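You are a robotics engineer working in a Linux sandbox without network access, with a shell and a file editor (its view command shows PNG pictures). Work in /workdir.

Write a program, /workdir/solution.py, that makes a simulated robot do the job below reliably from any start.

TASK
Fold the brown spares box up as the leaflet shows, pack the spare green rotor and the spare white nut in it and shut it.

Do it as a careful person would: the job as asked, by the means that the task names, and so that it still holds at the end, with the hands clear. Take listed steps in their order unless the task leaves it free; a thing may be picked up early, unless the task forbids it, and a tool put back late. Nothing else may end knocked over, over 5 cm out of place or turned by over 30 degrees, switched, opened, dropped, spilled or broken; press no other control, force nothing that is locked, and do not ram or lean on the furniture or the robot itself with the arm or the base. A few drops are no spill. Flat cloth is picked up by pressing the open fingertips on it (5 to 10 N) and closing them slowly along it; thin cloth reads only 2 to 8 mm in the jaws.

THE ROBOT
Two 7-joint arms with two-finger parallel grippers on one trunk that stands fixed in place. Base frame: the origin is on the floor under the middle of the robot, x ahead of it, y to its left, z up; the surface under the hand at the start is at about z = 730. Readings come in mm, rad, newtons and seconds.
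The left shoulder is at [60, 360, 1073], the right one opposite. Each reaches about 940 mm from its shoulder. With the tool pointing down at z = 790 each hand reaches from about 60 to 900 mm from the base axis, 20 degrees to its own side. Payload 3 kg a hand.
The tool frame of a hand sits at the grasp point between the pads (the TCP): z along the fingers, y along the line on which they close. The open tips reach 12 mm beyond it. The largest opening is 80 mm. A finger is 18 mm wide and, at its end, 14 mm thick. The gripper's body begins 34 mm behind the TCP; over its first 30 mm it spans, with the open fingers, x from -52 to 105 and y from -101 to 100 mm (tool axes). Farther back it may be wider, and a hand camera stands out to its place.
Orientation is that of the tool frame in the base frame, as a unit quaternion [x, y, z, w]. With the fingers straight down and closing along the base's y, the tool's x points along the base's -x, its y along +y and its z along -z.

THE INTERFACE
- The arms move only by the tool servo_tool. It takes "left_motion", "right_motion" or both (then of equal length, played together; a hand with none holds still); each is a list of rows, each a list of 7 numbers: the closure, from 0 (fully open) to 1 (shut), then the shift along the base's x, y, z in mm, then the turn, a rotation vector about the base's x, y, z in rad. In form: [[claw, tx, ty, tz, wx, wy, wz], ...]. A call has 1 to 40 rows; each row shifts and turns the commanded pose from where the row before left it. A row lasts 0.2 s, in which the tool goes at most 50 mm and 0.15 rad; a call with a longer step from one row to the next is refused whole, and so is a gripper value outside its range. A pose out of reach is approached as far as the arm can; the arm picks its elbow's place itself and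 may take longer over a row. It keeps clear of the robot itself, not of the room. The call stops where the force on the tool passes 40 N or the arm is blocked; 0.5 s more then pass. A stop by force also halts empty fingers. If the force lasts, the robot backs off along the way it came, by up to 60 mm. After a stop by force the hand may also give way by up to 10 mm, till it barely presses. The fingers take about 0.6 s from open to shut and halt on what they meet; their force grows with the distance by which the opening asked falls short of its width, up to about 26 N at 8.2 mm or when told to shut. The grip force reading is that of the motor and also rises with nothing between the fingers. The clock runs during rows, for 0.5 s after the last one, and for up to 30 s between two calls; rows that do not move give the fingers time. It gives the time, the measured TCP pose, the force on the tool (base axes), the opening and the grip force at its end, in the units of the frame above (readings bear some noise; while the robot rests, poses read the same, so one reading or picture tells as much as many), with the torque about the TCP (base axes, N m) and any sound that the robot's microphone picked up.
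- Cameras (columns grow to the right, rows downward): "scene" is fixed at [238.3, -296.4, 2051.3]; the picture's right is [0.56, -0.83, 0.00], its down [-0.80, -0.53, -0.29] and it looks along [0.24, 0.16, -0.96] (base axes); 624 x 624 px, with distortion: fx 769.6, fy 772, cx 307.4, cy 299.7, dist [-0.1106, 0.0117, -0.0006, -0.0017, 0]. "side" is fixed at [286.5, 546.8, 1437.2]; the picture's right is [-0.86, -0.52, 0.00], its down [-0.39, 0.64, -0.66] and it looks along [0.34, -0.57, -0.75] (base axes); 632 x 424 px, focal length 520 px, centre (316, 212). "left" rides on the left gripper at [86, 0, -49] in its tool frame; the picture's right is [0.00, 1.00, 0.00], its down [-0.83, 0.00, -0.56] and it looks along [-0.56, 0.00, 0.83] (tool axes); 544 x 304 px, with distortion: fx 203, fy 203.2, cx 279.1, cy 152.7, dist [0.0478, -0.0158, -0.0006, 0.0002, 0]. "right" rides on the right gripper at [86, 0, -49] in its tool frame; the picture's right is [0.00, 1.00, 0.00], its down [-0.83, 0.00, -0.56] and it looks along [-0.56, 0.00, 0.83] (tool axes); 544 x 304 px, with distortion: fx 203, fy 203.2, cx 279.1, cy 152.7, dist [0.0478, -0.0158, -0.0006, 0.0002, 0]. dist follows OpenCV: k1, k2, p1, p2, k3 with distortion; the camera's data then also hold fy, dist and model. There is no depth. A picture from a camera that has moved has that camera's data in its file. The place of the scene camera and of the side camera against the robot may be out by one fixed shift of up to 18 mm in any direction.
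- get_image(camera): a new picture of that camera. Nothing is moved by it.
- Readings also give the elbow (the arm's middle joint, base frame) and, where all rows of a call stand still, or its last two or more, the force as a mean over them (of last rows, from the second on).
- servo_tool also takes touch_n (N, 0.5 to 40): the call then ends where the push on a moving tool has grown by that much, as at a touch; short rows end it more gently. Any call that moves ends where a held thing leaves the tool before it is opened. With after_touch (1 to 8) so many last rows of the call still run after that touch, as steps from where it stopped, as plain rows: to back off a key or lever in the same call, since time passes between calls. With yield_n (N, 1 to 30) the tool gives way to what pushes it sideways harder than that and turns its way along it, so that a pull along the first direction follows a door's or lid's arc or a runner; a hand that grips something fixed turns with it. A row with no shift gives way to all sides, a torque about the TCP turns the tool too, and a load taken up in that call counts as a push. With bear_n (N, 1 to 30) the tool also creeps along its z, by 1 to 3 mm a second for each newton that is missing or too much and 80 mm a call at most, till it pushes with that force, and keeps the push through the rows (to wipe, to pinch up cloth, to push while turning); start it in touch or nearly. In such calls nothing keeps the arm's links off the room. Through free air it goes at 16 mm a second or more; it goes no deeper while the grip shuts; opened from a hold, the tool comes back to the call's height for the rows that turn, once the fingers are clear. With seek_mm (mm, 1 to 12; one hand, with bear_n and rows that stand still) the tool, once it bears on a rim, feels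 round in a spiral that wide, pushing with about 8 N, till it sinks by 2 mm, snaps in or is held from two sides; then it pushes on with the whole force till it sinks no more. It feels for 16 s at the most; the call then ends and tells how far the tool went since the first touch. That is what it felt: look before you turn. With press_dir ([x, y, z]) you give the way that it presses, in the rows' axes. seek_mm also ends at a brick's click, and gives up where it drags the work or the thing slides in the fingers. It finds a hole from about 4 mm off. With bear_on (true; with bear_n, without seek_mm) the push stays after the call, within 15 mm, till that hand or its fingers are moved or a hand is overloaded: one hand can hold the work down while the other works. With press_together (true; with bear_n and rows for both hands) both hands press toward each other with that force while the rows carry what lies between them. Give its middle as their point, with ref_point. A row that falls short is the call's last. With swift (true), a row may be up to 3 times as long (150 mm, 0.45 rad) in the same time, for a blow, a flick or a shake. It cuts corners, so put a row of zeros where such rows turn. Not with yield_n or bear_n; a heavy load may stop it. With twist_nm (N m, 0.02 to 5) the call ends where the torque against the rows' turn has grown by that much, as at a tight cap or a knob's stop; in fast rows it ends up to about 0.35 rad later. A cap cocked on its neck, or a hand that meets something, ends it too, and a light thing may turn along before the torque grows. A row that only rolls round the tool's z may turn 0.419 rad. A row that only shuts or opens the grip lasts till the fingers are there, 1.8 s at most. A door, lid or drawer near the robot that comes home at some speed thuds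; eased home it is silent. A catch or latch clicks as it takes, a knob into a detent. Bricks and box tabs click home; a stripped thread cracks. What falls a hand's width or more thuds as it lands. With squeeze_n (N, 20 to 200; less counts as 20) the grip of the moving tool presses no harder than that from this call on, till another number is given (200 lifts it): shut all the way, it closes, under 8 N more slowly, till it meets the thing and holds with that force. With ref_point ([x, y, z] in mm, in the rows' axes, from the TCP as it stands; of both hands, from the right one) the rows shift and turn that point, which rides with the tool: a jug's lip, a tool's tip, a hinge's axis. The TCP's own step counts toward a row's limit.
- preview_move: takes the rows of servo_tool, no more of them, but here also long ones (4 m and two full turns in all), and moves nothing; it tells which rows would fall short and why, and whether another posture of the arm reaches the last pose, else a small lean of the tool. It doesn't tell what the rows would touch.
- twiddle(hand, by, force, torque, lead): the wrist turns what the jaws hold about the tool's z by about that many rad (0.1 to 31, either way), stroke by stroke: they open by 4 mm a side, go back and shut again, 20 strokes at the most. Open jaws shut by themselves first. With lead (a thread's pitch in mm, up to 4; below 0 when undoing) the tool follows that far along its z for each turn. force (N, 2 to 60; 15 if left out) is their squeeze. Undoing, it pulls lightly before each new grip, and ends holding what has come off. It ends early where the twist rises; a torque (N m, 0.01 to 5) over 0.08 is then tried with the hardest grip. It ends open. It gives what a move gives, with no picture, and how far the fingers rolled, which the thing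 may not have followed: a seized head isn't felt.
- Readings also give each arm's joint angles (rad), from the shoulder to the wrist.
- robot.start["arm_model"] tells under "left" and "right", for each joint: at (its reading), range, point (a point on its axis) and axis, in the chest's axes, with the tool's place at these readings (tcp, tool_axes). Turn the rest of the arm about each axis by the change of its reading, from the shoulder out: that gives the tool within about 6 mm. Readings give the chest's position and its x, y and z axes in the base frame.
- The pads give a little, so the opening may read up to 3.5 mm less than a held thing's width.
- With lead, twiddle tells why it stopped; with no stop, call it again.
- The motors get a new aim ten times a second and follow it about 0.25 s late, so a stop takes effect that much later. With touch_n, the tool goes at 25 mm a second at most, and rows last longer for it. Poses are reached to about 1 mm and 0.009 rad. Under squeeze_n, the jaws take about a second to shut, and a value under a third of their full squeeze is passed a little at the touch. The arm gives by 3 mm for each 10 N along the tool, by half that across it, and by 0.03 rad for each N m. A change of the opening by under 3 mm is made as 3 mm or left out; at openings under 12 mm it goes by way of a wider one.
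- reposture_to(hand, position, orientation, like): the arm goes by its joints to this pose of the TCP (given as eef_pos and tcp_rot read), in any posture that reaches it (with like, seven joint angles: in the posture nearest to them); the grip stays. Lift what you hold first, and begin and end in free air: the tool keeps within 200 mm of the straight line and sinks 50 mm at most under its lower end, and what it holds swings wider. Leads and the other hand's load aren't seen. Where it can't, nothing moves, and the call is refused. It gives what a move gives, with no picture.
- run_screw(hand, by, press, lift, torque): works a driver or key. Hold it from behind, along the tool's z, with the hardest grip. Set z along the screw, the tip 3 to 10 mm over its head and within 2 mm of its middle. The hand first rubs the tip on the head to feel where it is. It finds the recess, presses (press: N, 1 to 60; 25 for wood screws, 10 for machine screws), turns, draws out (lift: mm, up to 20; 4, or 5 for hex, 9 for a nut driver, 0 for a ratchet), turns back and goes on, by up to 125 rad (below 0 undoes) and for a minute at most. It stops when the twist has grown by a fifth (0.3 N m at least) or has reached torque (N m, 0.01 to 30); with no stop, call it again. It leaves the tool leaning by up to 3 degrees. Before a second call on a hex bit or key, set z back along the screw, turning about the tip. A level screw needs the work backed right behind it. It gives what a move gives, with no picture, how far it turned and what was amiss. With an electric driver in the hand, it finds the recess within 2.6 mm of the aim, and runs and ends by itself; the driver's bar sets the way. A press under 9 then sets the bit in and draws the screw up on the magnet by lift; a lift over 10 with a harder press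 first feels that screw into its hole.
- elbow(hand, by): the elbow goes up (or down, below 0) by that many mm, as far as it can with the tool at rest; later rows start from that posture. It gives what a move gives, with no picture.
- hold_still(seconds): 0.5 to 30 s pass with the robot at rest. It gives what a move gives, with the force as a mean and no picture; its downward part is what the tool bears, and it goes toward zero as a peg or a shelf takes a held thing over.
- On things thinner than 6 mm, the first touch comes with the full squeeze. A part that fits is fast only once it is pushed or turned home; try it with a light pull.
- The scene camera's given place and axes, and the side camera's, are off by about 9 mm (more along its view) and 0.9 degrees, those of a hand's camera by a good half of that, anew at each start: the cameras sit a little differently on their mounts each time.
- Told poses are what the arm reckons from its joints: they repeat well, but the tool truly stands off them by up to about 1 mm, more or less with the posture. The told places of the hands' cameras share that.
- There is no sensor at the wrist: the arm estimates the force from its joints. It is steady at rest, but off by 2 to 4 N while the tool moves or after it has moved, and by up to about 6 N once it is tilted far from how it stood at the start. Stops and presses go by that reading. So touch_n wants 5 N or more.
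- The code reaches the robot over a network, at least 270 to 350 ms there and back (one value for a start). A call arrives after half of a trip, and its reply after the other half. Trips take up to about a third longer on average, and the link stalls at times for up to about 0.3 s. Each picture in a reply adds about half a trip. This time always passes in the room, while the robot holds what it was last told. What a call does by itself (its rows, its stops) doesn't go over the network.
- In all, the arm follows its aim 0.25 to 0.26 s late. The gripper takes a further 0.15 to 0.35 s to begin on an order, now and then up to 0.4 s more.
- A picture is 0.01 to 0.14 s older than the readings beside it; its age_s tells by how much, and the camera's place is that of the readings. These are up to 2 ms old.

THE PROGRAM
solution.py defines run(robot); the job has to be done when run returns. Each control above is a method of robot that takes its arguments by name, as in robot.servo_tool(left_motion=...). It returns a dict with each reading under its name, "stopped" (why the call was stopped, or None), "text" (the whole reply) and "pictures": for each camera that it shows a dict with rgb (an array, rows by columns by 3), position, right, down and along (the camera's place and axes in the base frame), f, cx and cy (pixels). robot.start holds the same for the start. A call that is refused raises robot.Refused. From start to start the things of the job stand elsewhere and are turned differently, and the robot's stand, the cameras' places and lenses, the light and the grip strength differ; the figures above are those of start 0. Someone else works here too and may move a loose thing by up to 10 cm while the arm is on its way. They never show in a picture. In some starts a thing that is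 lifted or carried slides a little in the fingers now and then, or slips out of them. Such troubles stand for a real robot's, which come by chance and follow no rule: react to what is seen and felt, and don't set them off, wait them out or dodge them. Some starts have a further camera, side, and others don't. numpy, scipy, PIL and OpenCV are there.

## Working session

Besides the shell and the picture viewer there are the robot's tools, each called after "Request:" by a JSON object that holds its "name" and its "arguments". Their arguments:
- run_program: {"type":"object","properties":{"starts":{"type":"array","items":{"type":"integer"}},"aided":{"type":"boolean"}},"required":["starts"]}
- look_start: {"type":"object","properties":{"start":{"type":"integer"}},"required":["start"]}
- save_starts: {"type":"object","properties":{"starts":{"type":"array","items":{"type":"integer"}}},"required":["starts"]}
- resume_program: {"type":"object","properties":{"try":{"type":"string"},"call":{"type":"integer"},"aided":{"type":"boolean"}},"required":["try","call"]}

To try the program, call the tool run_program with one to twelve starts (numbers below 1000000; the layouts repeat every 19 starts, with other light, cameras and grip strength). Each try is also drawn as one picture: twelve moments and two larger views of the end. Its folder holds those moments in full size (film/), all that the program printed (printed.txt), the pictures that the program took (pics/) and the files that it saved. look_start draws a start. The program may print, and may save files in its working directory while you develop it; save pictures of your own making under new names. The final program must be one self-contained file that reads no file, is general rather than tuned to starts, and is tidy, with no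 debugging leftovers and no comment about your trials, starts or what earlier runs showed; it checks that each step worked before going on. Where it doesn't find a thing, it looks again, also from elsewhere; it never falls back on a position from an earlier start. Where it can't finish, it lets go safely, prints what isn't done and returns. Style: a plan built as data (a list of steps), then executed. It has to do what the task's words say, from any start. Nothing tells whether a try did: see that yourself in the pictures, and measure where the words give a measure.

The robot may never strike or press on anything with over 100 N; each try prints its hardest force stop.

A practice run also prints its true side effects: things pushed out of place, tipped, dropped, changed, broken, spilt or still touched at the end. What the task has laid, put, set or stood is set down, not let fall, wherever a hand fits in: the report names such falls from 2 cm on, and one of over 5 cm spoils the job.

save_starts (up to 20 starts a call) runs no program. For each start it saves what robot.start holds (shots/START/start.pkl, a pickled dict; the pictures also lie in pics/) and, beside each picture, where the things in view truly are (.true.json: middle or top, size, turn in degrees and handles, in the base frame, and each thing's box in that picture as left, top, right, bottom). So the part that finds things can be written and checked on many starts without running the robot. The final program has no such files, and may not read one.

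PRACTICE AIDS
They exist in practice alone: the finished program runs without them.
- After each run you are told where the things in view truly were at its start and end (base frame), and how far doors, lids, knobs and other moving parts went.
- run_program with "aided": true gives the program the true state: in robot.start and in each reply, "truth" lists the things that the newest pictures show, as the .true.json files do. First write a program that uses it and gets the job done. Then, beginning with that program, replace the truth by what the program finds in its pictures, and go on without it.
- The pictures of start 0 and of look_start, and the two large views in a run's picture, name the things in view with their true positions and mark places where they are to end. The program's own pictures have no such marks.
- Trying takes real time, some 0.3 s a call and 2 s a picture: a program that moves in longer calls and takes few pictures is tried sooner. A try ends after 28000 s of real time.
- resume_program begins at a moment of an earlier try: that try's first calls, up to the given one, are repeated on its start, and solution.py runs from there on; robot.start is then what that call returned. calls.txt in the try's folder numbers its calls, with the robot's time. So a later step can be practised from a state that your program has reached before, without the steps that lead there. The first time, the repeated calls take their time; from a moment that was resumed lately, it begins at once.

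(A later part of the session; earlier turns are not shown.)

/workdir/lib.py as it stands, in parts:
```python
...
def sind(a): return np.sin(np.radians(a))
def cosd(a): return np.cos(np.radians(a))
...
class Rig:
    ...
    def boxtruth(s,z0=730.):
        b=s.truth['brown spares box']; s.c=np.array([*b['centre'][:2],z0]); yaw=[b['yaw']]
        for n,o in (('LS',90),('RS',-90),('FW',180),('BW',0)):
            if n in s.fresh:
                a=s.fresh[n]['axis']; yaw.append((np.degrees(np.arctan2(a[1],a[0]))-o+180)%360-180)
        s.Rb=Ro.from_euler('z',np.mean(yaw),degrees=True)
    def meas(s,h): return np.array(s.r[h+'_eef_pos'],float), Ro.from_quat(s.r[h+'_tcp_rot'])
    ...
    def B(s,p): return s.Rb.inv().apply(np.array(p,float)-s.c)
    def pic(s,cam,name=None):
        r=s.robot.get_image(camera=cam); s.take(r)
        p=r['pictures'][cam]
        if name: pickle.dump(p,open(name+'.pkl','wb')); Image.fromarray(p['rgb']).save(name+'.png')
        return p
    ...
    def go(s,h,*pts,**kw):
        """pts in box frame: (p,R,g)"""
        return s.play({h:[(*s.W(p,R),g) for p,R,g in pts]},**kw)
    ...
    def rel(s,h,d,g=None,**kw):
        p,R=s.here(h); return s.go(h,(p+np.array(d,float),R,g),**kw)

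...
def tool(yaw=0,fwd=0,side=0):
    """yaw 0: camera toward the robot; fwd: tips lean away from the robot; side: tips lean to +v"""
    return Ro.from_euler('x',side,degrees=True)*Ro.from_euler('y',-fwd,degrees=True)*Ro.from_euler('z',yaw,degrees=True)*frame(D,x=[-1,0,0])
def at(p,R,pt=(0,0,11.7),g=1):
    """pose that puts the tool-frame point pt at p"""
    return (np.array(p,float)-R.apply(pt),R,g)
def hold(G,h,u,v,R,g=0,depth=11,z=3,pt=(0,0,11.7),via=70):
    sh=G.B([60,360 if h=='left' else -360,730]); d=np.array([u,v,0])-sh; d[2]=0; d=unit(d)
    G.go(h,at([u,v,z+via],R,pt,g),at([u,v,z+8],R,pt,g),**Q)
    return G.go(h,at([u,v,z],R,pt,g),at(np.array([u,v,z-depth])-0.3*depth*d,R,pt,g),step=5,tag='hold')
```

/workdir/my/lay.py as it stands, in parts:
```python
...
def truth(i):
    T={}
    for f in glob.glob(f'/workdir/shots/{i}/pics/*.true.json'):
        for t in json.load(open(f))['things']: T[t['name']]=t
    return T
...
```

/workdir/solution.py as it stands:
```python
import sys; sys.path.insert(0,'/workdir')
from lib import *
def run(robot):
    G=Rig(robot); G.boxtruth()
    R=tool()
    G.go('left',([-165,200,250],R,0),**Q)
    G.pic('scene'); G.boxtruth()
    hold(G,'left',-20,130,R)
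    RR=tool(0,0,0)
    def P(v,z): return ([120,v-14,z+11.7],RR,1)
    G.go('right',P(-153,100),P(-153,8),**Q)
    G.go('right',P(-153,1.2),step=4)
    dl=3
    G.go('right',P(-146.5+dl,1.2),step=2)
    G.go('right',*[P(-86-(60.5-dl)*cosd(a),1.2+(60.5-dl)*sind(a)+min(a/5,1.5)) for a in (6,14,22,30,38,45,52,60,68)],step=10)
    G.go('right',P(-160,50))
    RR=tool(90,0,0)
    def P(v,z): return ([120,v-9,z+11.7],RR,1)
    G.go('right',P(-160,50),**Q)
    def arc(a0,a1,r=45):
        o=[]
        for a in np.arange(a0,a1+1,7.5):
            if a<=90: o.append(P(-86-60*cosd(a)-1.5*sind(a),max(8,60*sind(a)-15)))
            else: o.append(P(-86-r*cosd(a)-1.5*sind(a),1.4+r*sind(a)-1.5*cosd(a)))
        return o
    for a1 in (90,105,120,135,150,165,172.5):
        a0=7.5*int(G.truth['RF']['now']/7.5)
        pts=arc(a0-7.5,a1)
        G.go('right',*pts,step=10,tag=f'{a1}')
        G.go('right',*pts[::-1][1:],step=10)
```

Request:
{"name": "run_program", "arguments": {"starts": [0], "aided": true}}

```text
start 0: the program ran to its end; ended at 91 s after 24 calls; force stops 0; side effects: spares box is still touched; spares box back is still touched; spares box lid is still touched; picture: runs/024_start0/film.png
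truly, at the start (base frame, mm): brown spares box middle [541.0, -29.0, 731.0], turned -7.0 degrees; spare green rotor middle [562.0, -396.0, 746.0], turned -139.0 degrees; brown spares box inside top [541.0, -27.0, 733.0], turned -7.0 degrees; spare white nut middle [550.0, -301.0, 743.0], turned -169.0 degrees; brown spares box right side middle [661.0, -43.0, 731.0], turned to 0.0 degrees (shut 90.0, open 0.0); brown spares box right back ear middle [674.0, 69.0, 731.0], turned to 0.0 degrees (shut 90.0, open 0.0); brown spares box back wall middle [554.0, 83.0, 731.0], turned to -0.0 degrees (shut 90.0, open 0.0); brown spares box right front ear middle [647.0, -157.0, 731.0], turned to -0.0 degrees (shut 90.0, open 0.0); brown spares box front wall middle [528.0, -142.0, 731.0], turned to -0.0 degrees (shut 90.0, open 0.0); brown spares box wall top middle [525.0, -169.0, 731.0], turned to -0.0 degrees (shut 90.0, open 0.0); brown spares box left side middle [421.0, -15.0, 731.0], turned to 0.0 degrees (shut 90.0, open 0.0); brown spares box right lid wing middle [677.0, 181.0, 731.0], turned to 0.0 degrees (shut 90.0, open 0.0); spares box leaflet middle [903.0, -4.0, 863.0], turned -87.0 degrees; brown spares box lid middle [567.0, 191.0, 731.0], turned to 0.0 degrees (shut 90.0, open 0.0); brown spares box inner wall middle [521.0, -196.0, 731.0], turned to 0.0 degrees (shut 90.0, open 0.0); brown spares box left back ear middle [435.0, 97.0, 731.0], turned to 0.0 degrees (shut 90.0, open 0.0)
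truly, at the end (base frame, mm): brown spares box middle [541.0, -29.0, 731.0], turned -7.0 degrees; spare green rotor middle [562.0, -396.0, 746.0], turned -139.0 degrees; brown spares box inside top [541.0, -27.0, 733.0], turned -7.0 degrees; spare white nut middle [550.0, -301.0, 743.0], turned -169.0 degrees; brown spares box back wall middle [554.0, 83.0, 731.0], turned to -0.0 degrees (shut 90.0, open 0.0); brown spares box right front ear middle [647.0, -157.0, 733.0], turned to 3.5 degrees (shut 90.0, open 0.0); brown spares box lid middle [567.0, 191.0, 731.0], turned to 0.0 degrees (shut 90.0, open 0.0); brown spares box left back ear middle [435.0, 97.0, 732.0], turned to 0.1 degrees (shut 90.0, open 0.0); brown spares box inner wall middle [521.0, -196.0, 732.0], turned to 0.0 degrees (shut 90.0, open 0.0); brown spares box wall top middle [525.0, -169.0, 732.0], turned to 0.0 degrees (shut 90.0, open 0.0); brown spares box front wall middle [528.0, -142.0, 732.0], turned to -0.0 degrees (shut 90.0, open 0.0); brown spares box left lid wing middle [458.0, 207.0, 732.0], turned to 0.0 degrees (shut 90.0, open 0.0); brown spares box right back ear middle [674.0, 69.0, 732.0], turned to 0.1 degrees (shut 90.0, open 0.0); brown spares box right side middle [661.0, -43.0, 732.0], turned to 0.0 degrees (shut 90.0, open 0.0); brown spares box right lid wing middle [677.0, 181.0, 732.0], turned to 0.0 degrees (shut 90.0, open 0.0); brown spares box left side middle [421.0, -15.0, 731.0], turned to 0.0 degrees (shut 90.0, open 0.0)
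truly, parts that move: brown spares box right side turns from 90 (shut) to 0 (open) degrees: 0 at the start, 0 to 0 on the way, 0 at the end; brown spares box right back ear turns from 90 (shut) to 0 (open) degrees: 0 at the start, 0 to 0.1 on the way, 0.1 at the end; brown spares box back wall turns from 90 (shut) to 0 (open) degrees: -0 at the start, -0 to -0 on the way, -0 at the end; brown spares box right front ear turns from 90 (shut) to 0 (open) degrees: -0 at the start, -0 to 3.5 on the way, 3.5 at the end; brown spares box front wall turns from 90 (shut) to 0 (open) degrees: -0 at the start, -0 to -0 on the way, -0 at the end; brown spares box wall top turns from 90 (shut) to 0 (open) degrees: -0 at the start, -0 to -0 on the way, 0 at the end; brown spares box left side turns from 90 (shut) to 0 (open) degrees: 0 at the start, 0 to 0 on the way, 0 at the end; brown spares box right lid wing turns from 90 (shut) to 0 (open) degrees: 0 at the start, 0 to 0 on the way, 0 at the end
```

```bash
cd /workdir; C=160 my/L
```

```text
/workdir/runs/024_start0
[9] hold  L [-20.5 130.1  14.2] e[ 2.6 -1.1 10.5] F[-2.8  0.8 21.8] T[35  4  8] w80.0 f0 |  box=[0 0 1] y-7 t0
[13]   R [ 119.6 -166.8   13.2] e[-0.4  0.2  0.3] F[-1.  -0.4 -2.5] T[  0  -7 -13] w0.0 f21 |  box=[0 0 1] y-7 t0
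[15]   R [ 119.1 -158.3   13.4] e[-0.9 -0.8  0.5] F[-0.7 -2.9 -2.2] T[ 5 -2  6] w0.0 f20 |  box=[0 0 1] y-7 t0
[18]   R [ 118.7 -121.9   68.3] e[-1.3 -0.3  0.6] F[-1.5  0.5 -2. ] T[ -2 -24  -6] w0.0 f21 | RF=4 box=[0 0 1] y-7 t0
[20]   R [ 119.6 -173.1   61.7] e[-0.4  0.9  0. ] F[-0.6  0.5 -2.7] T[-19  -4  -4] w0.0 f20 | RF=4 box=[0 0 1] y-7 t0
[28] 90  R [119.  -96.2  57.4] e[-1.   0.3  0.7] F[-1.9 -1.9 -3. ] T[ 24 -19  -5] w0.0 f20 | RF=4 box=[0 0 1] y-7 t0
[32]   R [ 119.2 -154.4   20.1] e[-0.8 -0.1  0.4] F[ 0.2 -1.2 -2.8] T[ 5 14  0] w0.0 f21 | RF=4 box=[0 0 1] y-7 t0
[36] 105  R [118.9 -84.9  57.2] e[-1.1 -0.1  0.2] F[-0.8 -1.1 -2.8] T[  1 -11  -1] w0.0 f21 | RF=4 box=[0 0 1] y-7 t0
[40]   R [ 119.1 -154.6   20.1] e[-0.9 -0.4  0.4] F[-1.3  1.5 -1.4] T[-16  -8  -2] w0.0 f20 | RF=4 box=[0 0 1] y-7 t0
[44] 120  R [119.1 -73.9  52.7] e[-0.9 -0.1 -0.1] F[ 0.4 -0.9 -3. ] T[ 2 -4 -7] w0.0 f20 | RF=4 box=[0 0 1] y-7 t0
[48]   R [ 118.9 -154.4   19.7] e[-1.1 -0.1  0. ] F[-1.   0.4 -3. ] T[-11   4  -2] w0.0 f20 | RF=4 box=[0 0 1] y-7 t0
[53] 135  R [119.  -64.4  46.1] e[-1.  -0.2  0.1] F[-3.3 -0.3 -2.1] T[ -3 -39  -2] w0.0 f21 | RF=4 box=[0 0 1] y-7 t0
[58]   R [ 119.2 -154.6   20. ] e[-0.8 -0.3  0.3] F[-2.   0.3 -3.6] T[-11 -33   3] w0.0 f21 | RF=4 box=[0 0 1] y-7 t0
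[63] 150  R [119.4 -56.7  37.6] e[-0.6  0.1  0.7] F[ 0.1  0.1 -1.8] T[-10  -1   4] w0.0 f21 | RF=4 box=[0 0 1] y-7 t0
[68]   R [ 119.2 -154.4   19.8] e[-0.8 -0.1  0.1] F[-1.3  0.5 -3.5] T[-14  -2 -10] w0.0 f20 | RF=4 box=[0 0 1] y-7 t0
[74] 165  R [118.5 -51.7  26.1] e[-1.5  0.2 -0.1] F[-0.2 -0.8 -0.5] T[  8 -10   2] w0.0 f20 | RF=4 box=[0 0 1] y-7 t0
[80]   R [ 119.  -154.5   20.2] e[-1.  -0.2  0.5] F[-1.9  0.7 -3.2] T[-21 -32  12] w0.0 f20 | RF=4 box=[0 0 1] y-7 t0
[86] 172.5  R [119.2 -49.5  20.7] e[-0.8  1.1  0.2] F[ 0.8  1.6 -1.2] T[-20   7   6] w0.0 f20 | RF=4 box=[0 0 1] y-7 t0
[91]   R [ 119.7 -154.1   20.1] e[-0.3  0.2  0.4] F[-1.1 -0.4 -2.4] T[-2  4 -5] w0.0 f20 | RF=4 box=[0 0 1] y-7 t0
```

```bash
cd /workdir; python3 - <<'E'
s=open('solution.py').read()
a=s.index("    G.go('right',P(-153,100)"); b=s.index("    RR=tool(90")
s=s[:a]+"""    G.go('right',P(-153,100),P(-153,8),**Q)
    for dl in (6,7,8):
        G.go('right',P(-155,8),P(-155,0.7),step=4)
        G.go('right',P(-146.5+dl,0.7),step=2)
        G.go('right',*[P(-86-(60.5-dl)*cosd(a),0.7+(60.5-dl)*sind(a)+min(a/5,1.5)) for a in (6,14,22,30,38,45,52,60)],step=10)
        G.go('right',P(-160,50))
        if G.truth['RF']['now']>15: break
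    else: return
    G.boxtruth()
"""+s[b:]
open('solution.py','w').write(s)
E
```

```text
(no output)
```

Request:
{"name": "run_program", "arguments": {"starts": [0], "aided": true}}

```text
start 0: the program ran to its end; ended at 71 s after 24 calls; force stops 0; side effects: spares box is still touched; spares box lid is still touched; picture: runs/025_start0/film.png
truly, at the start (base frame, mm): brown spares box middle [541.0, -29.0, 731.0], turned -7.0 degrees; spare green rotor middle [562.0, -396.0, 746.0], turned -139.0 degrees; brown spares box inside top [541.0, -27.0, 733.0], turned -7.0 degrees; spare white nut middle [550.0, -301.0, 743.0], turned -169.0 degrees; brown spares box right side middle [661.0, -43.0, 731.0], turned to 0.0 degrees (shut 90.0, open 0.0); brown spares box right back ear middle [674.0, 69.0, 731.0], turned to 0.0 degrees (shut 90.0, open 0.0); brown spares box back wall middle [554.0, 83.0, 731.0], turned to -0.0 degrees (shut 90.0, open 0.0); brown spares box right front ear middle [647.0, -157.0, 731.0], turned to -0.0 degrees (shut 90.0, open 0.0); brown spares box front wall middle [528.0, -142.0, 731.0], turned to -0.0 degrees (shut 90.0, open 0.0); brown spares box wall top middle [525.0, -169.0, 731.0], turned to -0.0 degrees (shut 90.0, open 0.0); brown spares box left side middle [421.0, -15.0, 731.0], turned to 0.0 degrees (shut 90.0, open 0.0); brown spares box right lid wing middle [677.0, 181.0, 731.0], turned to 0.0 degrees (shut 90.0, open 0.0); spares box leaflet middle [903.0, -4.0, 863.0], turned -87.0 degrees; brown spares box lid middle [567.0, 191.0, 731.0], turned to 0.0 degrees (shut 90.0, open 0.0); brown spares box inner wall middle [521.0, -196.0, 731.0], turned to 0.0 degrees (shut 90.0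, open 0.0); brown spares box left back ear middle [435.0, 97.0, 731.0], turned to 0.0 degrees (shut 90.0, open 0.0)
truly, at the end (base frame, mm): brown spares box middle [541.0, -29.0, 731.0], turned -7.0 degrees; spare green rotor middle [562.0, -396.0, 746.0], turned -139.0 degrees; brown spares box inside top [542.0, -27.0, 733.0], turned -7.0 degrees; spare white nut middle [550.0, -301.0, 743.0], turned -169.0 degrees; brown spares box back wall middle [554.0, 84.0, 731.0], turned to -0.0 degrees (shut 90.0, open 0.0); brown spares box right front ear middle [651.0, -127.0, 761.0], turned to 92.6 degrees (shut 90.0, open 0.0); brown spares box lid middle [567.0, 191.0, 731.0], turned to 0.0 degrees (shut 90.0, open 0.0); brown spares box left back ear middle [435.0, 97.0, 732.0], turned to 0.0 degrees (shut 90.0, open 0.0); brown spares box right side middle [661.0, -43.0, 731.0], turned to -0.0 degrees (shut 90.0, open 0.0); brown spares box front wall middle [528.0, -141.0, 732.0], turned to -0.0 degrees (shut 90.0, open 0.0); brown spares box wall top middle [525.0, -169.0, 732.0], turned to -0.0 degrees (shut 90.0, open 0.0); brown spares box left lid wing middle [457.0, 207.0, 732.0], turned to 0.0 degrees (shut 90.0, open 0.0); brown spares box right back ear middle [674.0, 69.0, 732.0], turned to 0.0 degrees (shut 90.0, open 0.0); brown spares box inner wall middle [522.0, -195.0, 732.0], turned to 0.0 degrees (shut 90.0, open 0.0); brown spares box right lid wing middle [677.0, 181.0, 732.0], turned to 0.0 degrees (shut 90.0, open 0.0); brown spares box left side middle [422.0, -15.0, 731.0], turned to 0.0 degrees (shut 90.0, open 0.0)
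truly, parts that move: brown spares box right side turns from 90 (shut) to 0 (open) degrees: 0 at the start, 0 to 0 on the way, -0 at the end; brown spares box right back ear turns from 90 (shut) to 0 (open) degrees: 0 at the start, 0 to 0 on the way, 0 at the end; brown spares box back wall turns from 90 (shut) to 0 (open) degrees: -0 at the start, -0 to -0 on the way, -0 at the end; brown spares box right front ear turns from 90 (shut) to 0 (open) degrees: -0 at the start, -0 to 172 on the way, 92.6 at the end; brown spares box front wall turns from 90 (shut) to 0 (open) degrees: -0 at the start, -0 to -0 on the way, -0 at the end; brown spares box wall top turns from 90 (shut) to 0 (open) degrees: -0 at the start, -0 to -0 on the way, -0 at the end; brown spares box left side turns from 90 (shut) to 0 (open) degrees: 0 at the start, 0 to 0 on the way, 0 at the end; brown spares box right lid wing turns from 90 (shut) to 0 (open) degrees: 0 at the start, 0 to 0 on the way, 0 at the end
```

```bash
cd /workdir; C=160 my/L
```

```text
/workdir/runs/025_start0
[8] hold  L [-19.  128.9  14.2] e[ 4.1 -2.3 10.5] F[-1.1 -1.9 20.1] T[51  0 15] w80.0 f0 |  box=[0 0 1] y-7 t0
[13]   R [ 119.2 -169.    12.3] e[-0.8 -0.  -0.1] F[-0.2  0.5 -1.2] T[ 4 -2  2] w0.0 f21 |  box=[0 0 1] y-7 t0
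[15]   R [ 119.8 -157.7   12.6] e[-0.2 -3.2  0.2] F[ 0.1 -5.1 -1.5] T[-4 -1 10] w0.0 f20 |  box=[0 0 1] y-7 t0
[18]   R [ 119.9 -128.8   63.8] e[-0.1 -1.5  2.7] F[-5.1 -3.9  3.3] T[ -4 -30  -6] w0.0 f21 | RF=59 box=[0 0 1] y-7 t0
[20]   R [ 119.8 -173.4   61.8] e[-0.2  0.6  0.1] F[-0.7  0.3 -2.9] T[-14  -8  -2] w0.0 f20 | RF=26 box=[0 0 1] y-7 t0
[28] 90  R [119.  -96.6  57.3] e[-1.  -0.1  0.6] F[-2.4 -0.6 -3.1] T[ 20 -35   9] w0.0 f20 | RF=88 box=[0 0 1] y-7 t0
[31]   R [ 119.1 -152.6   19.7] e[-0.9  0.7  0. ] F[-0.1 -0.  -5. ] T[-6 -4 15] w0.0 f20 | RF=45 box=[0 0 1] y-7 t0
[34] 105  R [118.8 -84.7  56.7] e[-1.2  0.1 -0.3] F[-1.4 -2.2 -2.4] T[  5 -19 -14] w0.0 f20 | RF=103 box=[0 0 1] y-7 t0
[36]   R [ 119.1 -143.8   33.4] e[-0.9 -0.3  0.2] F[ 0.  -0.2 -1.8] T[-10  11  17] w0.0 f20 | RF=51 box=[0 0 1] y-7 t0
[40] 120  R [119.  -73.8  53.5] e[-1.   0.   0.7] F[-1.2 -1.9 -3. ] T[ 15 -25  -5] w0.0 f20 | RF=118 box=[0 0 1] y-7 t0
[43]   R [ 119.3 -143.8   33.1] e[-0.7 -0.3 -0.1] F[-2.2  0.1 -1.9] T[ -2 -32   6] w0.0 f21 | RF=60 box=[0 0 1] y-7 t0
[46] 135  R [119.2 -63.9  46.4] e[-0.8  0.4  0.4] F[-0.6 -1.6 -3.2] T[ 15 -16  12] w0.0 f21 | RF=134 box=[0 0 1] y-7 t0
[50]   R [ 119.3 -138.5   38.9] e[-0.7 -0.  -0.2] F[ 1.5  1.  -2.3] T[-10   5   2] w0.0 f20 | RF=68 box=[0 0 1] y-7 t0
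[53] 150  R [119.5 -57.5  37.6] e[-0.5 -0.7  0.7] F[-2.  -0.3 -1.1] T[ -9 -20   1] w0.0 f20 | RF=148 box=[0 0 1] y-7 t0
[57]   R [ 119.8 -126.8   49.2] e[-0.2 -0.5  0.5] F[-0.3 -0.1 -3.8] T[-14 -13   0] w0.0 f20 | RF=77 box=[0 0 1] y-7 t0
[60] 165  R [119.  -51.8  26.5] e[-1.   0.1  0.3] F[-1.7  0.3  0.6] T[ -1 -24  10] w0.0 f21 | RF=165 box=[0 0 1] y-7 t0
[64]   R [ 119.  -119.    52.4] e[-1.   0.3  0.3] F[-0.7 -0.5 -3.2] T[-6  8  2] w0.0 f21 | RF=86 box=[0 0 1] y-7 t0
[68] 172.5  R [119.  -50.3  21.2] e[-1.   0.3  0.7] F[-0.1  0.1 -1.9] T[-8  0  6] w0.0 f20 | RF=172 box=[0 0 1] y-7 t0
[71]   R [ 119.4 -111.8   54.9] e[-0.6  0.2  0.2] F[-2.2  1.4 -2. ] T[-23 -14   2] w0.0 f20 | RF=93 box=[0 0 1] y-7 t0
```

```bash
cd /workdir; cat >> lib.py <<'E'
def settle(G,h,pose,**kw):
    """go, then cancel the measured height error"""
    G.go(h,pose,**{**kw,'quiet':True}); p,R,g=pose
    e=G.B(G.meas(h)[0])-p
    return np.array([0,0,-e[2]])
def ysign(R,d): return np.sign(R.apply([0,1,0])@np.array(d,float))
def xsign(R,d): return np.sign(R.apply([1,0,0])@np.array(d,float))
E
cat > solution.py <<'E'
import sys; sys.path.insert(0,'/workdir')
from lib import *
def lift(G,h,sg,R,pt,g,z0,v,dl,name):
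    def P(u,z): return at([sg*u,v,z],R,pt,g)
    G.go(h,P(153,70),P(153,10),**Q)
    for k in range(3):
        G.boxtruth()
        G.go(h,P(153,10),**Q)
        dz=settle(G,h,P(153,z0+1.5),step=4)[2]
        G.go(h,P(153,z0+dz),step=4)
        r=G.go(h,P(145-dl,z0+dz),step=3)
        if r['stopped']: return False
        G.go(h,*[P(96.5+(48.5-dl)*cosd(a),z0+dz+(48.5-dl)*sind(a)+min(a/5,2.5)) for a in (6,14,22,30,38,45,52)],step=10,tag='arc')
        G.go(h,P(153,38))
        if G.truth[name]['now']>10: return True
def sweep(G,h,sg,Rf,v,name,stops):
    def P(u,z,a): R=Rf(a); return at([sg*u,v,z],R,(9*xsign(R,[-sg,0,0]),0,11.7))
    def A(a,r=40):
        if a<=80: return P(96.5+48.5*cosd(a)+1.5*sind(a)-2,max(5,48.5*sind(a)-14),a)
        return P(96.5+r*cosd(a)+1.5*sind(a)-3*sind(a),1.4+r*sind(a)-1.5*cosd(a),a)
    G.go(h,P(152,70,0),P(152,5,0),**Q)
    a0=G.truth[name]['now']
    for a1 in stops:
        G.go(h,*[A(a) for a in np.linspace(a0,a1,int(abs(a1-a0)/8)+2)[1:]],step=10,tag=f'{a1}'); a0=a1
    G.go(h,*[A(a) for a in np.arange(a0,70,-10)],P(125,45,90),P(125,80,90),step=10,tag='free')
def run(robot):
    G=Rig(robot); G.boxtruth()
    G.go('left',([-165,200,250],tool(),0),**Q)
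    G.pic('scene'); G.boxtruth()
    hold(G,'left',-70,20,tool(0,15,0),depth=13,z=5.5)
    R=tool(90,-2.7,0)
    G.go('right',at([120,-200,120],R),**Q)
    if not lift(G,'right',1,R,(0,40*ysign(R,[1,0,0]),11.7),0,1.5,-10,7,'RS'):
        R=tool(90,0,0)
        if not lift(G,'right',1,R,(0,14*ysign(R,[-1,0,0]),11.7),1,0.9,-10,7,'RS'): return
    G.rel('right',[0,0,50],**Q)
    G.rel('left',[0,0,30],**Q)
    hold(G,'left',-115,20,tool(0,15,0),depth=13,z=5.5,via=30); G.boxtruth()
    sweep(G,'right',1,lambda a:tool(0,0,12),-10,'RS',(45,70,90,120,150,172))
E
```

```text
(no output)
```

Request:
{"name": "run_program", "arguments": {"starts": [0], "aided": true}}

```text
start 0: the program ran to its end; ended at 76 s after 43 calls; force stops 0; side effects: spares box left side is still touched; picture: runs/026_start0/film.png
truly, at the start (base frame, mm): brown spares box middle [541.0, -29.0, 731.0], turned -7.0 degrees; spare green rotor middle [562.0, -396.0, 746.0], turned -139.0 degrees; brown spares box inside top [541.0, -27.0, 733.0], turned -7.0 degrees; spare white nut middle [550.0, -301.0, 743.0], turned -169.0 degrees; brown spares box right side middle [661.0, -43.0, 731.0], turned to 0.0 degrees (shut 90.0, open 0.0); brown spares box right back ear middle [674.0, 69.0, 731.0], turned to 0.0 degrees (shut 90.0, open 0.0); brown spares box back wall middle [554.0, 83.0, 731.0], turned to -0.0 degrees (shut 90.0, open 0.0); brown spares box right front ear middle [647.0, -157.0, 731.0], turned to -0.0 degrees (shut 90.0, open 0.0); brown spares box front wall middle [528.0, -142.0, 731.0], turned to -0.0 degrees (shut 90.0, open 0.0); brown spares box wall top middle [525.0, -169.0, 731.0], turned to -0.0 degrees (shut 90.0, open 0.0); brown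 spares box left side middle [421.0, -15.0, 731.0], turned to 0.0 degrees (shut 90.0, open 0.0); brown spares box right lid wing middle [677.0, 181.0, 731.0], turned to 0.0 degrees (shut 90.0, open 0.0); spares box leaflet middle [903.0, -4.0, 863.0], turned -87.0 degrees; brown spares box lid middle [567.0, 191.0, 731.0], turned to 0.0 degrees (shut 90.0, open 0.0); brown spares box inner wall middle [521.0, -196.0, 731.0], turned to 0.0 degrees (shut 90.0, open 0.0); brown spares box left back ear middle [435.0, 97.0, 731.0], turned to 0.0 degrees (shut 90.0, open 0.0)
truly, at the end (base frame, mm): brown spares box middle [536.0, -30.0, 731.0], turned -8.0 degrees; spare green rotor middle [562.0, -396.0, 746.0], turned -139.0 degrees; brown spares box inside top [537.0, -29.0, 733.0], turned -8.0 degrees; spare white nut middle [550.0, -301.0, 743.0], turned -169.0 degrees; brown spares box left side middle [417.0, -14.0, 731.0], turned to -0.0 degrees (shut 90.0, open 0.0); brown spares box right side middle [636.0, -44.0, 755.0], turned to 79.3 degrees (shut 90.0, open 0.0); brown spares box left back ear middle [433.0, 98.0, 732.0], turned to 0.3 degrees (shut 90.0, open 0.0); brown spares box right front ear middle [624.0, -158.0, 754.0], turned to -7.2 degrees (shut 90.0, open 0.0); brown spares box left front ear middle [401.0, -128.0, 732.0], turned to 0.1 degrees (shut 90.0, open 0.0); brown spares box right back ear middle [655.0, 67.0, 754.0], turned to -7.3 degrees (shut 90.0, open 0.0); brown spares box back wall middle [552.0, 82.0, 731.0], turned to 0.0 degrees (shut 90.0, open 0.0); brown spares box front wall middle [521.0, -143.0, 732.0], turned to -0.0 degrees (shut 90.0, open 0.0); brown spares box wall top middle [517.0, -170.0, 732.0], turned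 to -0.0 degrees (shut 90.0, open 0.0); brown spares box left lid wing middle [458.0, 207.0, 732.0], turned to 0.3 degrees (shut 90.0, open 0.0); brown spares box inner wall middle [513.0, -196.0, 732.0], turned to -0.0 degrees (shut 90.0, open 0.0); spares box leaflet middle [903.0, -4.0, 863.0], turned -87.0 degrees
truly, parts that move: brown spares box right side turns from 90 (shut) to 0 (open) degrees: 0 at the start, 0 to 144.5 on the way, 79.3 at the end; brown spares box right back ear turns from 90 (shut) to 0 (open) degrees: 0 at the start, -14 to 0 on the way, -7.3 at the end; brown spares box back wall turns from 90 (shut) to 0 (open) degrees: -0 at the start, -0 to 0.3 on the way, 0 at the end; brown spares box right front ear turns from 90 (shut) to 0 (open) degrees: -0 at the start, -13.9 to -0 on the way, -7.2 at the end; brown spares box front wall turns from 90 (shut) to 0 (open) degrees: -0 at the start, -0 to 0.1 on the way, -0 at the end; brown spares box wall top turns from 90 (shut) to 0 (open) degrees: -0 at the start, -0 to -0 on the way, -0 at the end; brown spares box left side turns from 90 (shut) to 0 (open) degrees: 0 at the start, 0 to 1.4 on the way, -0 at the end; brown spares box right lid wing turns from 90 (shut) to 0 (open) degrees: 0 at the start, 0 to 0 on the way, 0 at the end
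```

```bash
cd /workdir; C=160 my/L
```

```text
/workdir/runs/026_start0
[8] hold  L [-73.   19.6  16.3] e[ 3.3 -2.6 12.5] F[ 1.9 -2.  25.6] T[60  7 22] w80.0 f0 |  box=[0 0 1] y-7 t0
[17]   R [112.3 -10.3  14.7] e[-1.3 -0.3 -0.4] F[-0.4  1.  -3. ] T[-26  -7  -6] w80.0 f0 |  box=[0 0 1] y-7 t0
[19]   R [ 98.3 -10.8  16.5] e[-0.3 -0.8  1.4] F[ 0.9  0.8 -0.4] T[-10 -26  16] w80.0 f0 |  box=[-1  0  1] y-7 t0
[21] arc  R [ 81.7 -10.4  50.4] e[-1.  -0.4  0.1] F[ 0.1  0.4 -4.2] T[ -4   2 -11] w80.0 f0 |  box=[-1  0  1] y-7 t0
[22]   R [112.1 -11.   51.7] e[-1.5 -1.   0.1] F[ 0.7 -1.2 -4.6] T[6 5 2] w80.0 f0 |  box=[-1  0  1] y-7 t0
[26]   R [112.3 -10.4  14.5] e[-1.3 -0.4 -0.7] F[-2.   1.3 -1.1] T[-12 -14  13] w80.0 f0 |  box=[0 0 1] y-7 t0
[27]   R [102.7 -11.9  17.1] e[ 4.1 -1.9  1.9] F[11.4 -1.9 -3.4] T[ 33 -12 -19] w80.0 f0 | RS=3 box=[-1 -1  1] y-7 t0
[30] arc  R [ 81.3 -10.3  50.2] e[-1.3 -0.3 -0.2] F[-0.7  1.8 -3. ] T[-19 -40  -4] w80.0 f0 |  box=[-1 -1  1] y-7 t0
[31]   R [112.4  -9.9  51.5] e[-1.2  0.1 -0.1] F[-3.2 -2.1 -3.6] T[ 13 -35  -3] w80.0 f0 |  box=[-1 -1  1] y-7 t0
[34]   R [112.  -10.5  15.6] e[-1.6 -0.5  0.5] F[-0.9 -2.5 -4.3] T[ 16 -10  -2] w80.0 f0 |  box=[0 0 1] y-7 t0
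[36]   R [102.7 -12.1  17.2] e[ 4.1 -2.1  2.1] F[13.6 -0.4 -3.8] T[  8  -8 -10] w80.2 f0 | RS=3 box=[-1  0  1] y-8 t0
[38] arc  R [ 81.3 -10.6  49.8] e[-1.3 -0.6 -0.5] F[-1.1 -0.1 -2.7] T[-3 -9 -8] w80.0 f0 |  box=[-1  0  1] y-8 t0
[40]   R [112.5 -10.9  51.6] e[-1.1 -0.9  0. ] F[-1.4 -1.2 -2.8] T[ 15 -20   1] w80.0 f0 |  box=[-1  0  1] y-8 t0
[46]   R [165.9 -10.7  12.4] e[-1.1 -0.7 -0.1] F[ 0.3  0.7 -3.8] T[-18  -6 -19] w0.0 f20 |  box=[0 0 1] y-8 t0
[48]   R [155.8 -11.2  14.5] e[ 3.8 -1.2  2. ] F[10.   2.3 -4.8] T[-10 -32   6] w0.0 f20 | RS=3 box=[ 0 -1  1] y-8 t0
[50] arc  R [138.7 -12.1  49.8] e[ 2.7 -2.1  2.1] F[ 9.5 -1.4 -1.4] T[ 15  12 -14] w0.0 f20 | LS=1 RS=51 box=[-1 -1  1] y-8 t0
[51]   R [165.6 -11.3  49.3] e[-1.4 -1.3 -0.4] F[ 0.4 -0.4 -1.4] T[ 4  2 10] w0.0 f21 | LS=1 RS=21 box=[-1 -1  1] y-8 t0
[58] hold  L [-119.    20.1   16. ] e[ 2.2 -2.2 12.2] F[ 2.4 -0.3 28.7] T[64 13 18] w80.0 f0 | RS=21 box=[-1  0  1] y-8 t0
[63] 45  R [141.5 -13.7  33.3] e[ 2.6 -1.3  1.6] F[ 7.2  1.5 -2. ] T[ -9   6 -10] w0.0 f21 | RS=41 box=[0 0 1] y-8 t0
[65] 70  R [124.1 -13.7  46.8] e[ 2.6 -1.3  3.8] F[ 6.4 -0.9  1.4] T[16  6 -5] w0.0 f21 | RS=67 box=[0 0 1] y-8 t0
[66] 90  R [105.5 -13.5  54.4] e[ 1.5 -1.1  1.6] F[ 2.  -2.9 -1.6] T[ 14 -23  -4] w0.0 f20 | LS=1 RS=89 box=[0 0 3] y-8 t1
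[68] 120  R [ 85.  -13.   49.8] e[ 0.8 -0.6  1.6] F[ 4.2 -0.7 -1.8] T[10  7  3] w0.0 f21 | RS=120 box=[0 0 1] y-8 t0
[70] 150  R [ 74.5 -13.2  41.3] e[ 4.4 -0.8  7.2] F[ 7.5 -1.5  8.7] T[ 4 -6 31] w0.0 f20 | RS=139 RF=-3 RB=-3 box=[-1  0  1] y-8 t0
[71] 172  R [ 71.6 -13.3  38.1] e[ 5.9 -0.8 18.2] F[ 3.1 -5.  29.9] T[-18  18  13] w0.0 f20 | RS=144 RF=-14 RB=-14 box=[-1  0  1] y-8 t0
[76] free  R [132.9 -13.1  91.5] e[-1.1 -0.6  0.1] F[ 0.   0.5 -1.6] T[  0   5 -12] w0.0 f20 | RS=79 RF=-7 RB=-7 box=[-1  0  1] y-8 t0
```

```bash
cd /workdir; ls; cat lib.py; cat solution.py
```

```text
__pycache__
kin.py
lib.py
my
pics
runs
shots
solution.py
start0
import numpy as np, pickle, cv2, json
from scipy.spatial.transform import Rotation as Ro, Slerp
from PIL import Image
from kin import hand_gap,hand_pts,Arm
np.set_printoptions(precision=1,suppress=True,linewidth=200)
rad=np.radians
def sind(a): return np.sin(np.radians(a))
def cosd(a): return np.cos(np.radians(a))
def unit(v):
    v=np.array(v,float); return v/np.linalg.norm(v)
def frame(z,y=None,x=None):
    z=unit(z)
    if y is not None:
        y=np.array(y,float); y=unit(y-z*(y@z)); return Ro.from_matrix(np.c_[np.cross(y,z),y,z])
    x=np.array(x,float); x=unit(x-z*(x@z)); return Ro.from_matrix(np.c_[x,np.cross(z,x),z])
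def project(pic,P):
    P=np.atleast_2d(P)-pic['position']
    z=P@pic['along']; x=P@pic['right']/z; y=P@pic['down']/z
    d=pic.get('dist')
    if d is not None:
        k1,k2,p1,p2,k3=d; r2=x*x+y*y; k=1+k1*r2+k2*r2*r2+k3*r2**3
        x,y=x*k+2*p1*x*y+p2*(r2+2*x*x), y*k+p1*(r2+2*y*y)+2*p2*x*y
    return np.c_[pic['cx']+pic['f']*x,pic['cy']+pic.get('fy',pic['f'])*y]
HANDS=('left','right')
SHORT={'left side':'LS','right side':'RS','left front ear':'LF','right front ear':'RF','left back ear':'LB','right back ear':'RB','front wall':'FW','wall top':'WT','inner wall':'IW','back wall':'BW','lid':'LID','left lid wing':'LW','right lid wing':'RW','lid flap':'FL'}
class Stop(Exception): pass
def log(*a):
    with open('log.txt','a') as f: print(*a,file=f)
class Rig:
    def __init__(s,robot):
        s.robot=robot; s.r=robot.start; s.truth={}; s.n=0; s.fresh={}; s.strict=True
        s.cmd={h:s.meas(h) for h in HANDS}
        s.g={h:float(np.clip(round(1-s.r[h+'_gripper_width']/80,2),0,1)) for h in HANDS}
        s.take(s.r); s.c=np.zeros(3); s.Rb=Ro.identity()
    def take(s,r):
        s.fresh={}
        for t in r.get('truth') or []:
            n=t['name'].replace('brown spares box ',''); n=SHORT.get(n,n); s.truth[n]=t; s.fresh[n]=t
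    def boxtruth(s,z0=730.):
        b=s.truth['brown spares box']; s.c=np.array([*b['centre'][:2],z0]); yaw=[b['yaw']]
        for n,o in (('LS',90),('RS',-90),('FW',180),('BW',0)):
            if n in s.fresh:
                a=s.fresh[n]['axis']; yaw.append((np.degrees(np.arctan2(a[1],a[0]))-o+180)%360-180)
        s.Rb=Ro.from_euler('z',np.mean(yaw),degrees=True)
    def meas(s,h): return np.array(s.r[h+'_eef_pos'],float), Ro.from_quat(s.r[h+'_tcp_rot'])
    def W(s,p,R=None):
        q=s.c+s.Rb.apply(np.array(p,float))
        return q if R is None else (q,s.Rb*R)
    def B(s,p): return s.Rb.inv().apply(np.array(p,float)-s.c)
    def pic(s,cam,name=None):
        r=s.robot.get_image(camera=cam); s.take(r)
        p=r['pictures'][cam]
        if name: pickle.dump(p,open(name+'.pkl','wb')); Image.fromarray(p['rgb']).save(name+'.png')
        return p
    def angles(s):
        b=s.fresh.get('brown spares box')
        return ' '.join(f"{n}={s.fresh[n]['now']:.0f}" for n in SHORT.values() if n in s.fresh and abs(s.fresh[n]['now'])>=0.5)+(f" box={np.round(s.B(b['centre'])).astype(int)} y{b['yaw']:.0f} t{b['tilt']}" if b else '')
    def state(s,hs=HANDS):
        o=''
        for h in hs:
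            m=s.meas(h); o+=f" {h[0].upper()} {s.B(m[0])} e{s.Rb.inv().apply(m[0]-s.cmd[h][0])} F{s.Rb.inv().apply(s.r[h+'_force'])} T{np.round(s.Rb.inv().apply(s.r[h+'_ft_torque'])*100).astype(int)} w{s.r[h+'_gripper_width']} f{s.r[h+'_finger_force']:.0f}"
        return o
    def play(s,paths,step=40,turn=0.12,tag='',quiet=False,**kw):
        """paths: hand -> list of (pos,R,g) in the base frame; equal length"""
        n=len(next(iter(paths.values()))); rows={h:[] for h in paths}; cur={h:s.cmd[h] for h in paths}; ends={h:[] for h in paths}
        for i in range(n):
            k=1
            for h in paths:
                p,R,g=paths[h][i]; d=p-cur[h][0]; w=(R*cur[h][1].inv()).as_rotvec()
                k=max(k,int(np.ceil(np.linalg.norm(d)/step-1e-6)),int(np.ceil(np.linalg.norm(w)/turn-1e-6)))
            for h in paths:
                p,R,g=paths[h][i]; d=p-cur[h][0]; w=(R*cur[h][1].inv()).as_rotvec()
                if g is not None: s.g[h]=g
                for j in range(k):
                    rows[h].append([float(s.g[h]),*map(float,d/k),*map(float,w/k)]); ends[h].append((cur[h][0]+d*(j+1)/k,Ro.from_rotvec(w*(j+1)/k)*cur[h][1]))
                cur[h]=(p,R)
        N=len(next(iter(rows.values())))
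        for a in range(N):
            S=[(*(ends[h][a] if h in paths else s.cmd[h]),80*(1-(rows[h][a][0] if h in paths else s.g[h]))) for h in HANDS]
            if np.linalg.norm(S[0][0]-S[1][0])<300:
                gap=hand_gap(*[(p,R.as_matrix(),w) for p,R,w in S])
                if gap<2: raise Stop(f'hands meet {gap:.0f} at {s.B(S[0][0])} {s.B(S[1][0])}')
        for a in range(0,N,40):
            r=s.robot.servo_tool(**{h+'_motion':rows[h][a:a+40] for h in paths},**kw); s.r=r; s.take(r); s.n+=1
            for h in paths: s.cmd[h]=ends[h][min(N,a+40)-1]
            with open('data.pkl','ab') as f: pickle.dump(({k:v for k,v in r.items() if k not in('pictures','text')},{h:(s.cmd[h][0],s.cmd[h][1].as_quat()) for h in HANDS},tag),f)
            extra=[l for l in r['text'].split('\n') if not l.startswith(('t:','left_','right_','chest ','left joints allow','stops so far','right joints allow'))]
            if not quiet or extra or r['stopped']: log(f"[{r['t']:.0f}] {tag}",s.state(list(paths)),*[x[:110] for x in extra],'|',s.angles())
            bad=False
            if 'out of reach' in r['text'] and s.strict: raise Stop(r['text'][-400:])
            if r['stopped'] and 'limit' in r['stopped']:
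                for h in HANDS: s.cmd[h]=s.meas(h)
            for h in paths:
                m=s.meas(h)
                if r['stopped'] or 'bear_n' in kw or np.linalg.norm(m[0]-s.cmd[h][0])>20 or (m[1]*s.cmd[h][1].inv()).magnitude()>0.1: s.cmd[h]=m; bad=True
            if bad and 'bear_n' not in kw: break
        return r
    def go(s,h,*pts,**kw):
        """pts in box frame: (p,R,g)"""
        return s.play({h:[(*s.W(p,R),g) for p,R,g in pts]},**kw)
    def go2(s,L,Rr,**kw):
        return s.play({'left':[(*s.W(p,R),g) for p,R,g in L],'right':[(*s.W(p,R),g) for p,R,g in Rr]},**kw)
    def here(s,h): return s.B(s.cmd[h][0]), s.Rb.inv()*s.cmd[h][1]
    def rel(s,h,d,g=None,**kw):
        p,R=s.here(h); return s.go(h,(p+np.array(d,float),R,g),**kw)

D=[0,0,-1]
Q=dict(quiet=True)
def tool(yaw=0,fwd=0,side=0):
    """yaw 0: camera toward the robot; fwd: tips lean away from the robot; side: tips lean to +v"""
    return Ro.from_euler('x',side,degrees=True)*Ro.from_euler('y',-fwd,degrees=True)*Ro.from_euler('z',yaw,degrees=True)*frame(D,x=[-1,0,0])
def at(p,R,pt=(0,0,11.7),g=1):
    """pose that puts the tool-frame point pt at p"""
    return (np.array(p,float)-R.apply(pt),R,g)
def hold(G,h,u,v,R,g=0,depth=11,z=3,pt=(0,0,11.7),via=70):
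    sh=G.B([60,360 if h=='left' else -360,730]); d=np.array([u,v,0])-sh; d[2]=0; d=unit(d)
    G.go(h,at([u,v,z+via],R,pt,g),at([u,v,z+8],R,pt,g),**Q)
    return G.go(h,at([u,v,z],R,pt,g),at(np.array([u,v,z-depth])-0.3*depth*d,R,pt,g),step=5,tag='hold')
def settle(G,h,pose,**kw):
    """go, then cancel the measured height error"""
    G.go(h,pose,**{**kw,'quiet':True}); p,R,g=pose
    e=G.B(G.meas(h)[0])-p
    return np.array([0,0,-e[2]])
def ysign(R,d): return np.sign(R.apply([0,1,0])@np.array(d,float))
def xsign(R,d): return np.sign(R.apply([1,0,0])@np.array(d,float))
import sys; sys.path.insert(0,'/workdir')
from lib import *
def lift(G,h,sg,R,pt,g,z0,v,dl,name):
    def P(u,z): return at([sg*u,v,z],R,pt,g)
    G.go(h,P(153,70),P(153,10),**Q)
    for k in range(3):
        G.boxtruth()
        G.go(h,P(153,10),**Q)
        dz=settle(G,h,P(153,z0+1.5),step=4)[2]
        G.go(h,P(153,z0+dz),step=4)
        r=G.go(h,P(145-dl,z0+dz),step=3)
        if r['stopped']: return False
        G.go(h,*[P(96.5+(48.5-dl)*cosd(a),z0+dz+(48.5-dl)*sind(a)+min(a/5,2.5)) for a in (6,14,22,30,38,45,52)],step=10,tag='arc')
        G.go(h,P(153,38))
        if G.truth[name]['now']>10: return True
def sweep(G,h,sg,Rf,v,name,stops):
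    def P(u,z,a): R=Rf(a); return at([sg*u,v,z],R,(9*xsign(R,[-sg,0,0]),0,11.7))
    def A(a,r=40):
        if a<=80: return P(96.5+48.5*cosd(a)+1.5*sind(a)-2,max(5,48.5*sind(a)-14),a)
        return P(96.5+r*cosd(a)+1.5*sind(a)-3*sind(a),1.4+r*sind(a)-1.5*cosd(a),a)
    G.go(h,P(152,70,0),P(152,5,0),**Q)
    a0=G.truth[name]['now']
    for a1 in stops:
        G.go(h,*[A(a) for a in np.linspace(a0,a1,int(abs(a1-a0)/8)+2)[1:]],step=10,tag=f'{a1}'); a0=a1
    G.go(h,*[A(a) for a in np.arange(a0,70,-10)],P(125,45,90),P(125,80,90),step=10,tag='free')
def run(robot):
    G=Rig(robot); G.boxtruth()
    G.go('left',([-165,200,250],tool(),0),**Q)
    G.pic('scene'); G.boxtruth()
    hold(G,'left',-70,20,tool(0,15,0),depth=13,z=5.5)
    R=tool(90,-2.7,0)
    G.go('right',at([120,-200,120],R),**Q)
    if not lift(G,'right',1,R,(0,40*ysign(R,[1,0,0]),11.7),0,1.5,-10,7,'RS'):
        R=tool(90,0,0)
        if not lift(G,'right',1,R,(0,14*ysign(R,[-1,0,0]),11.7),1,0.9,-10,7,'RS'): return
    G.rel('right',[0,0,50],**Q)
    G.rel('left',[0,0,30],**Q)
    hold(G,'left',-115,20,tool(0,15,0),depth=13,z=5.5,via=30); G.boxtruth()
    sweep(G,'right',1,lambda a:tool(0,0,12),-10,'RS',(45,70,90,120,150,172))
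```

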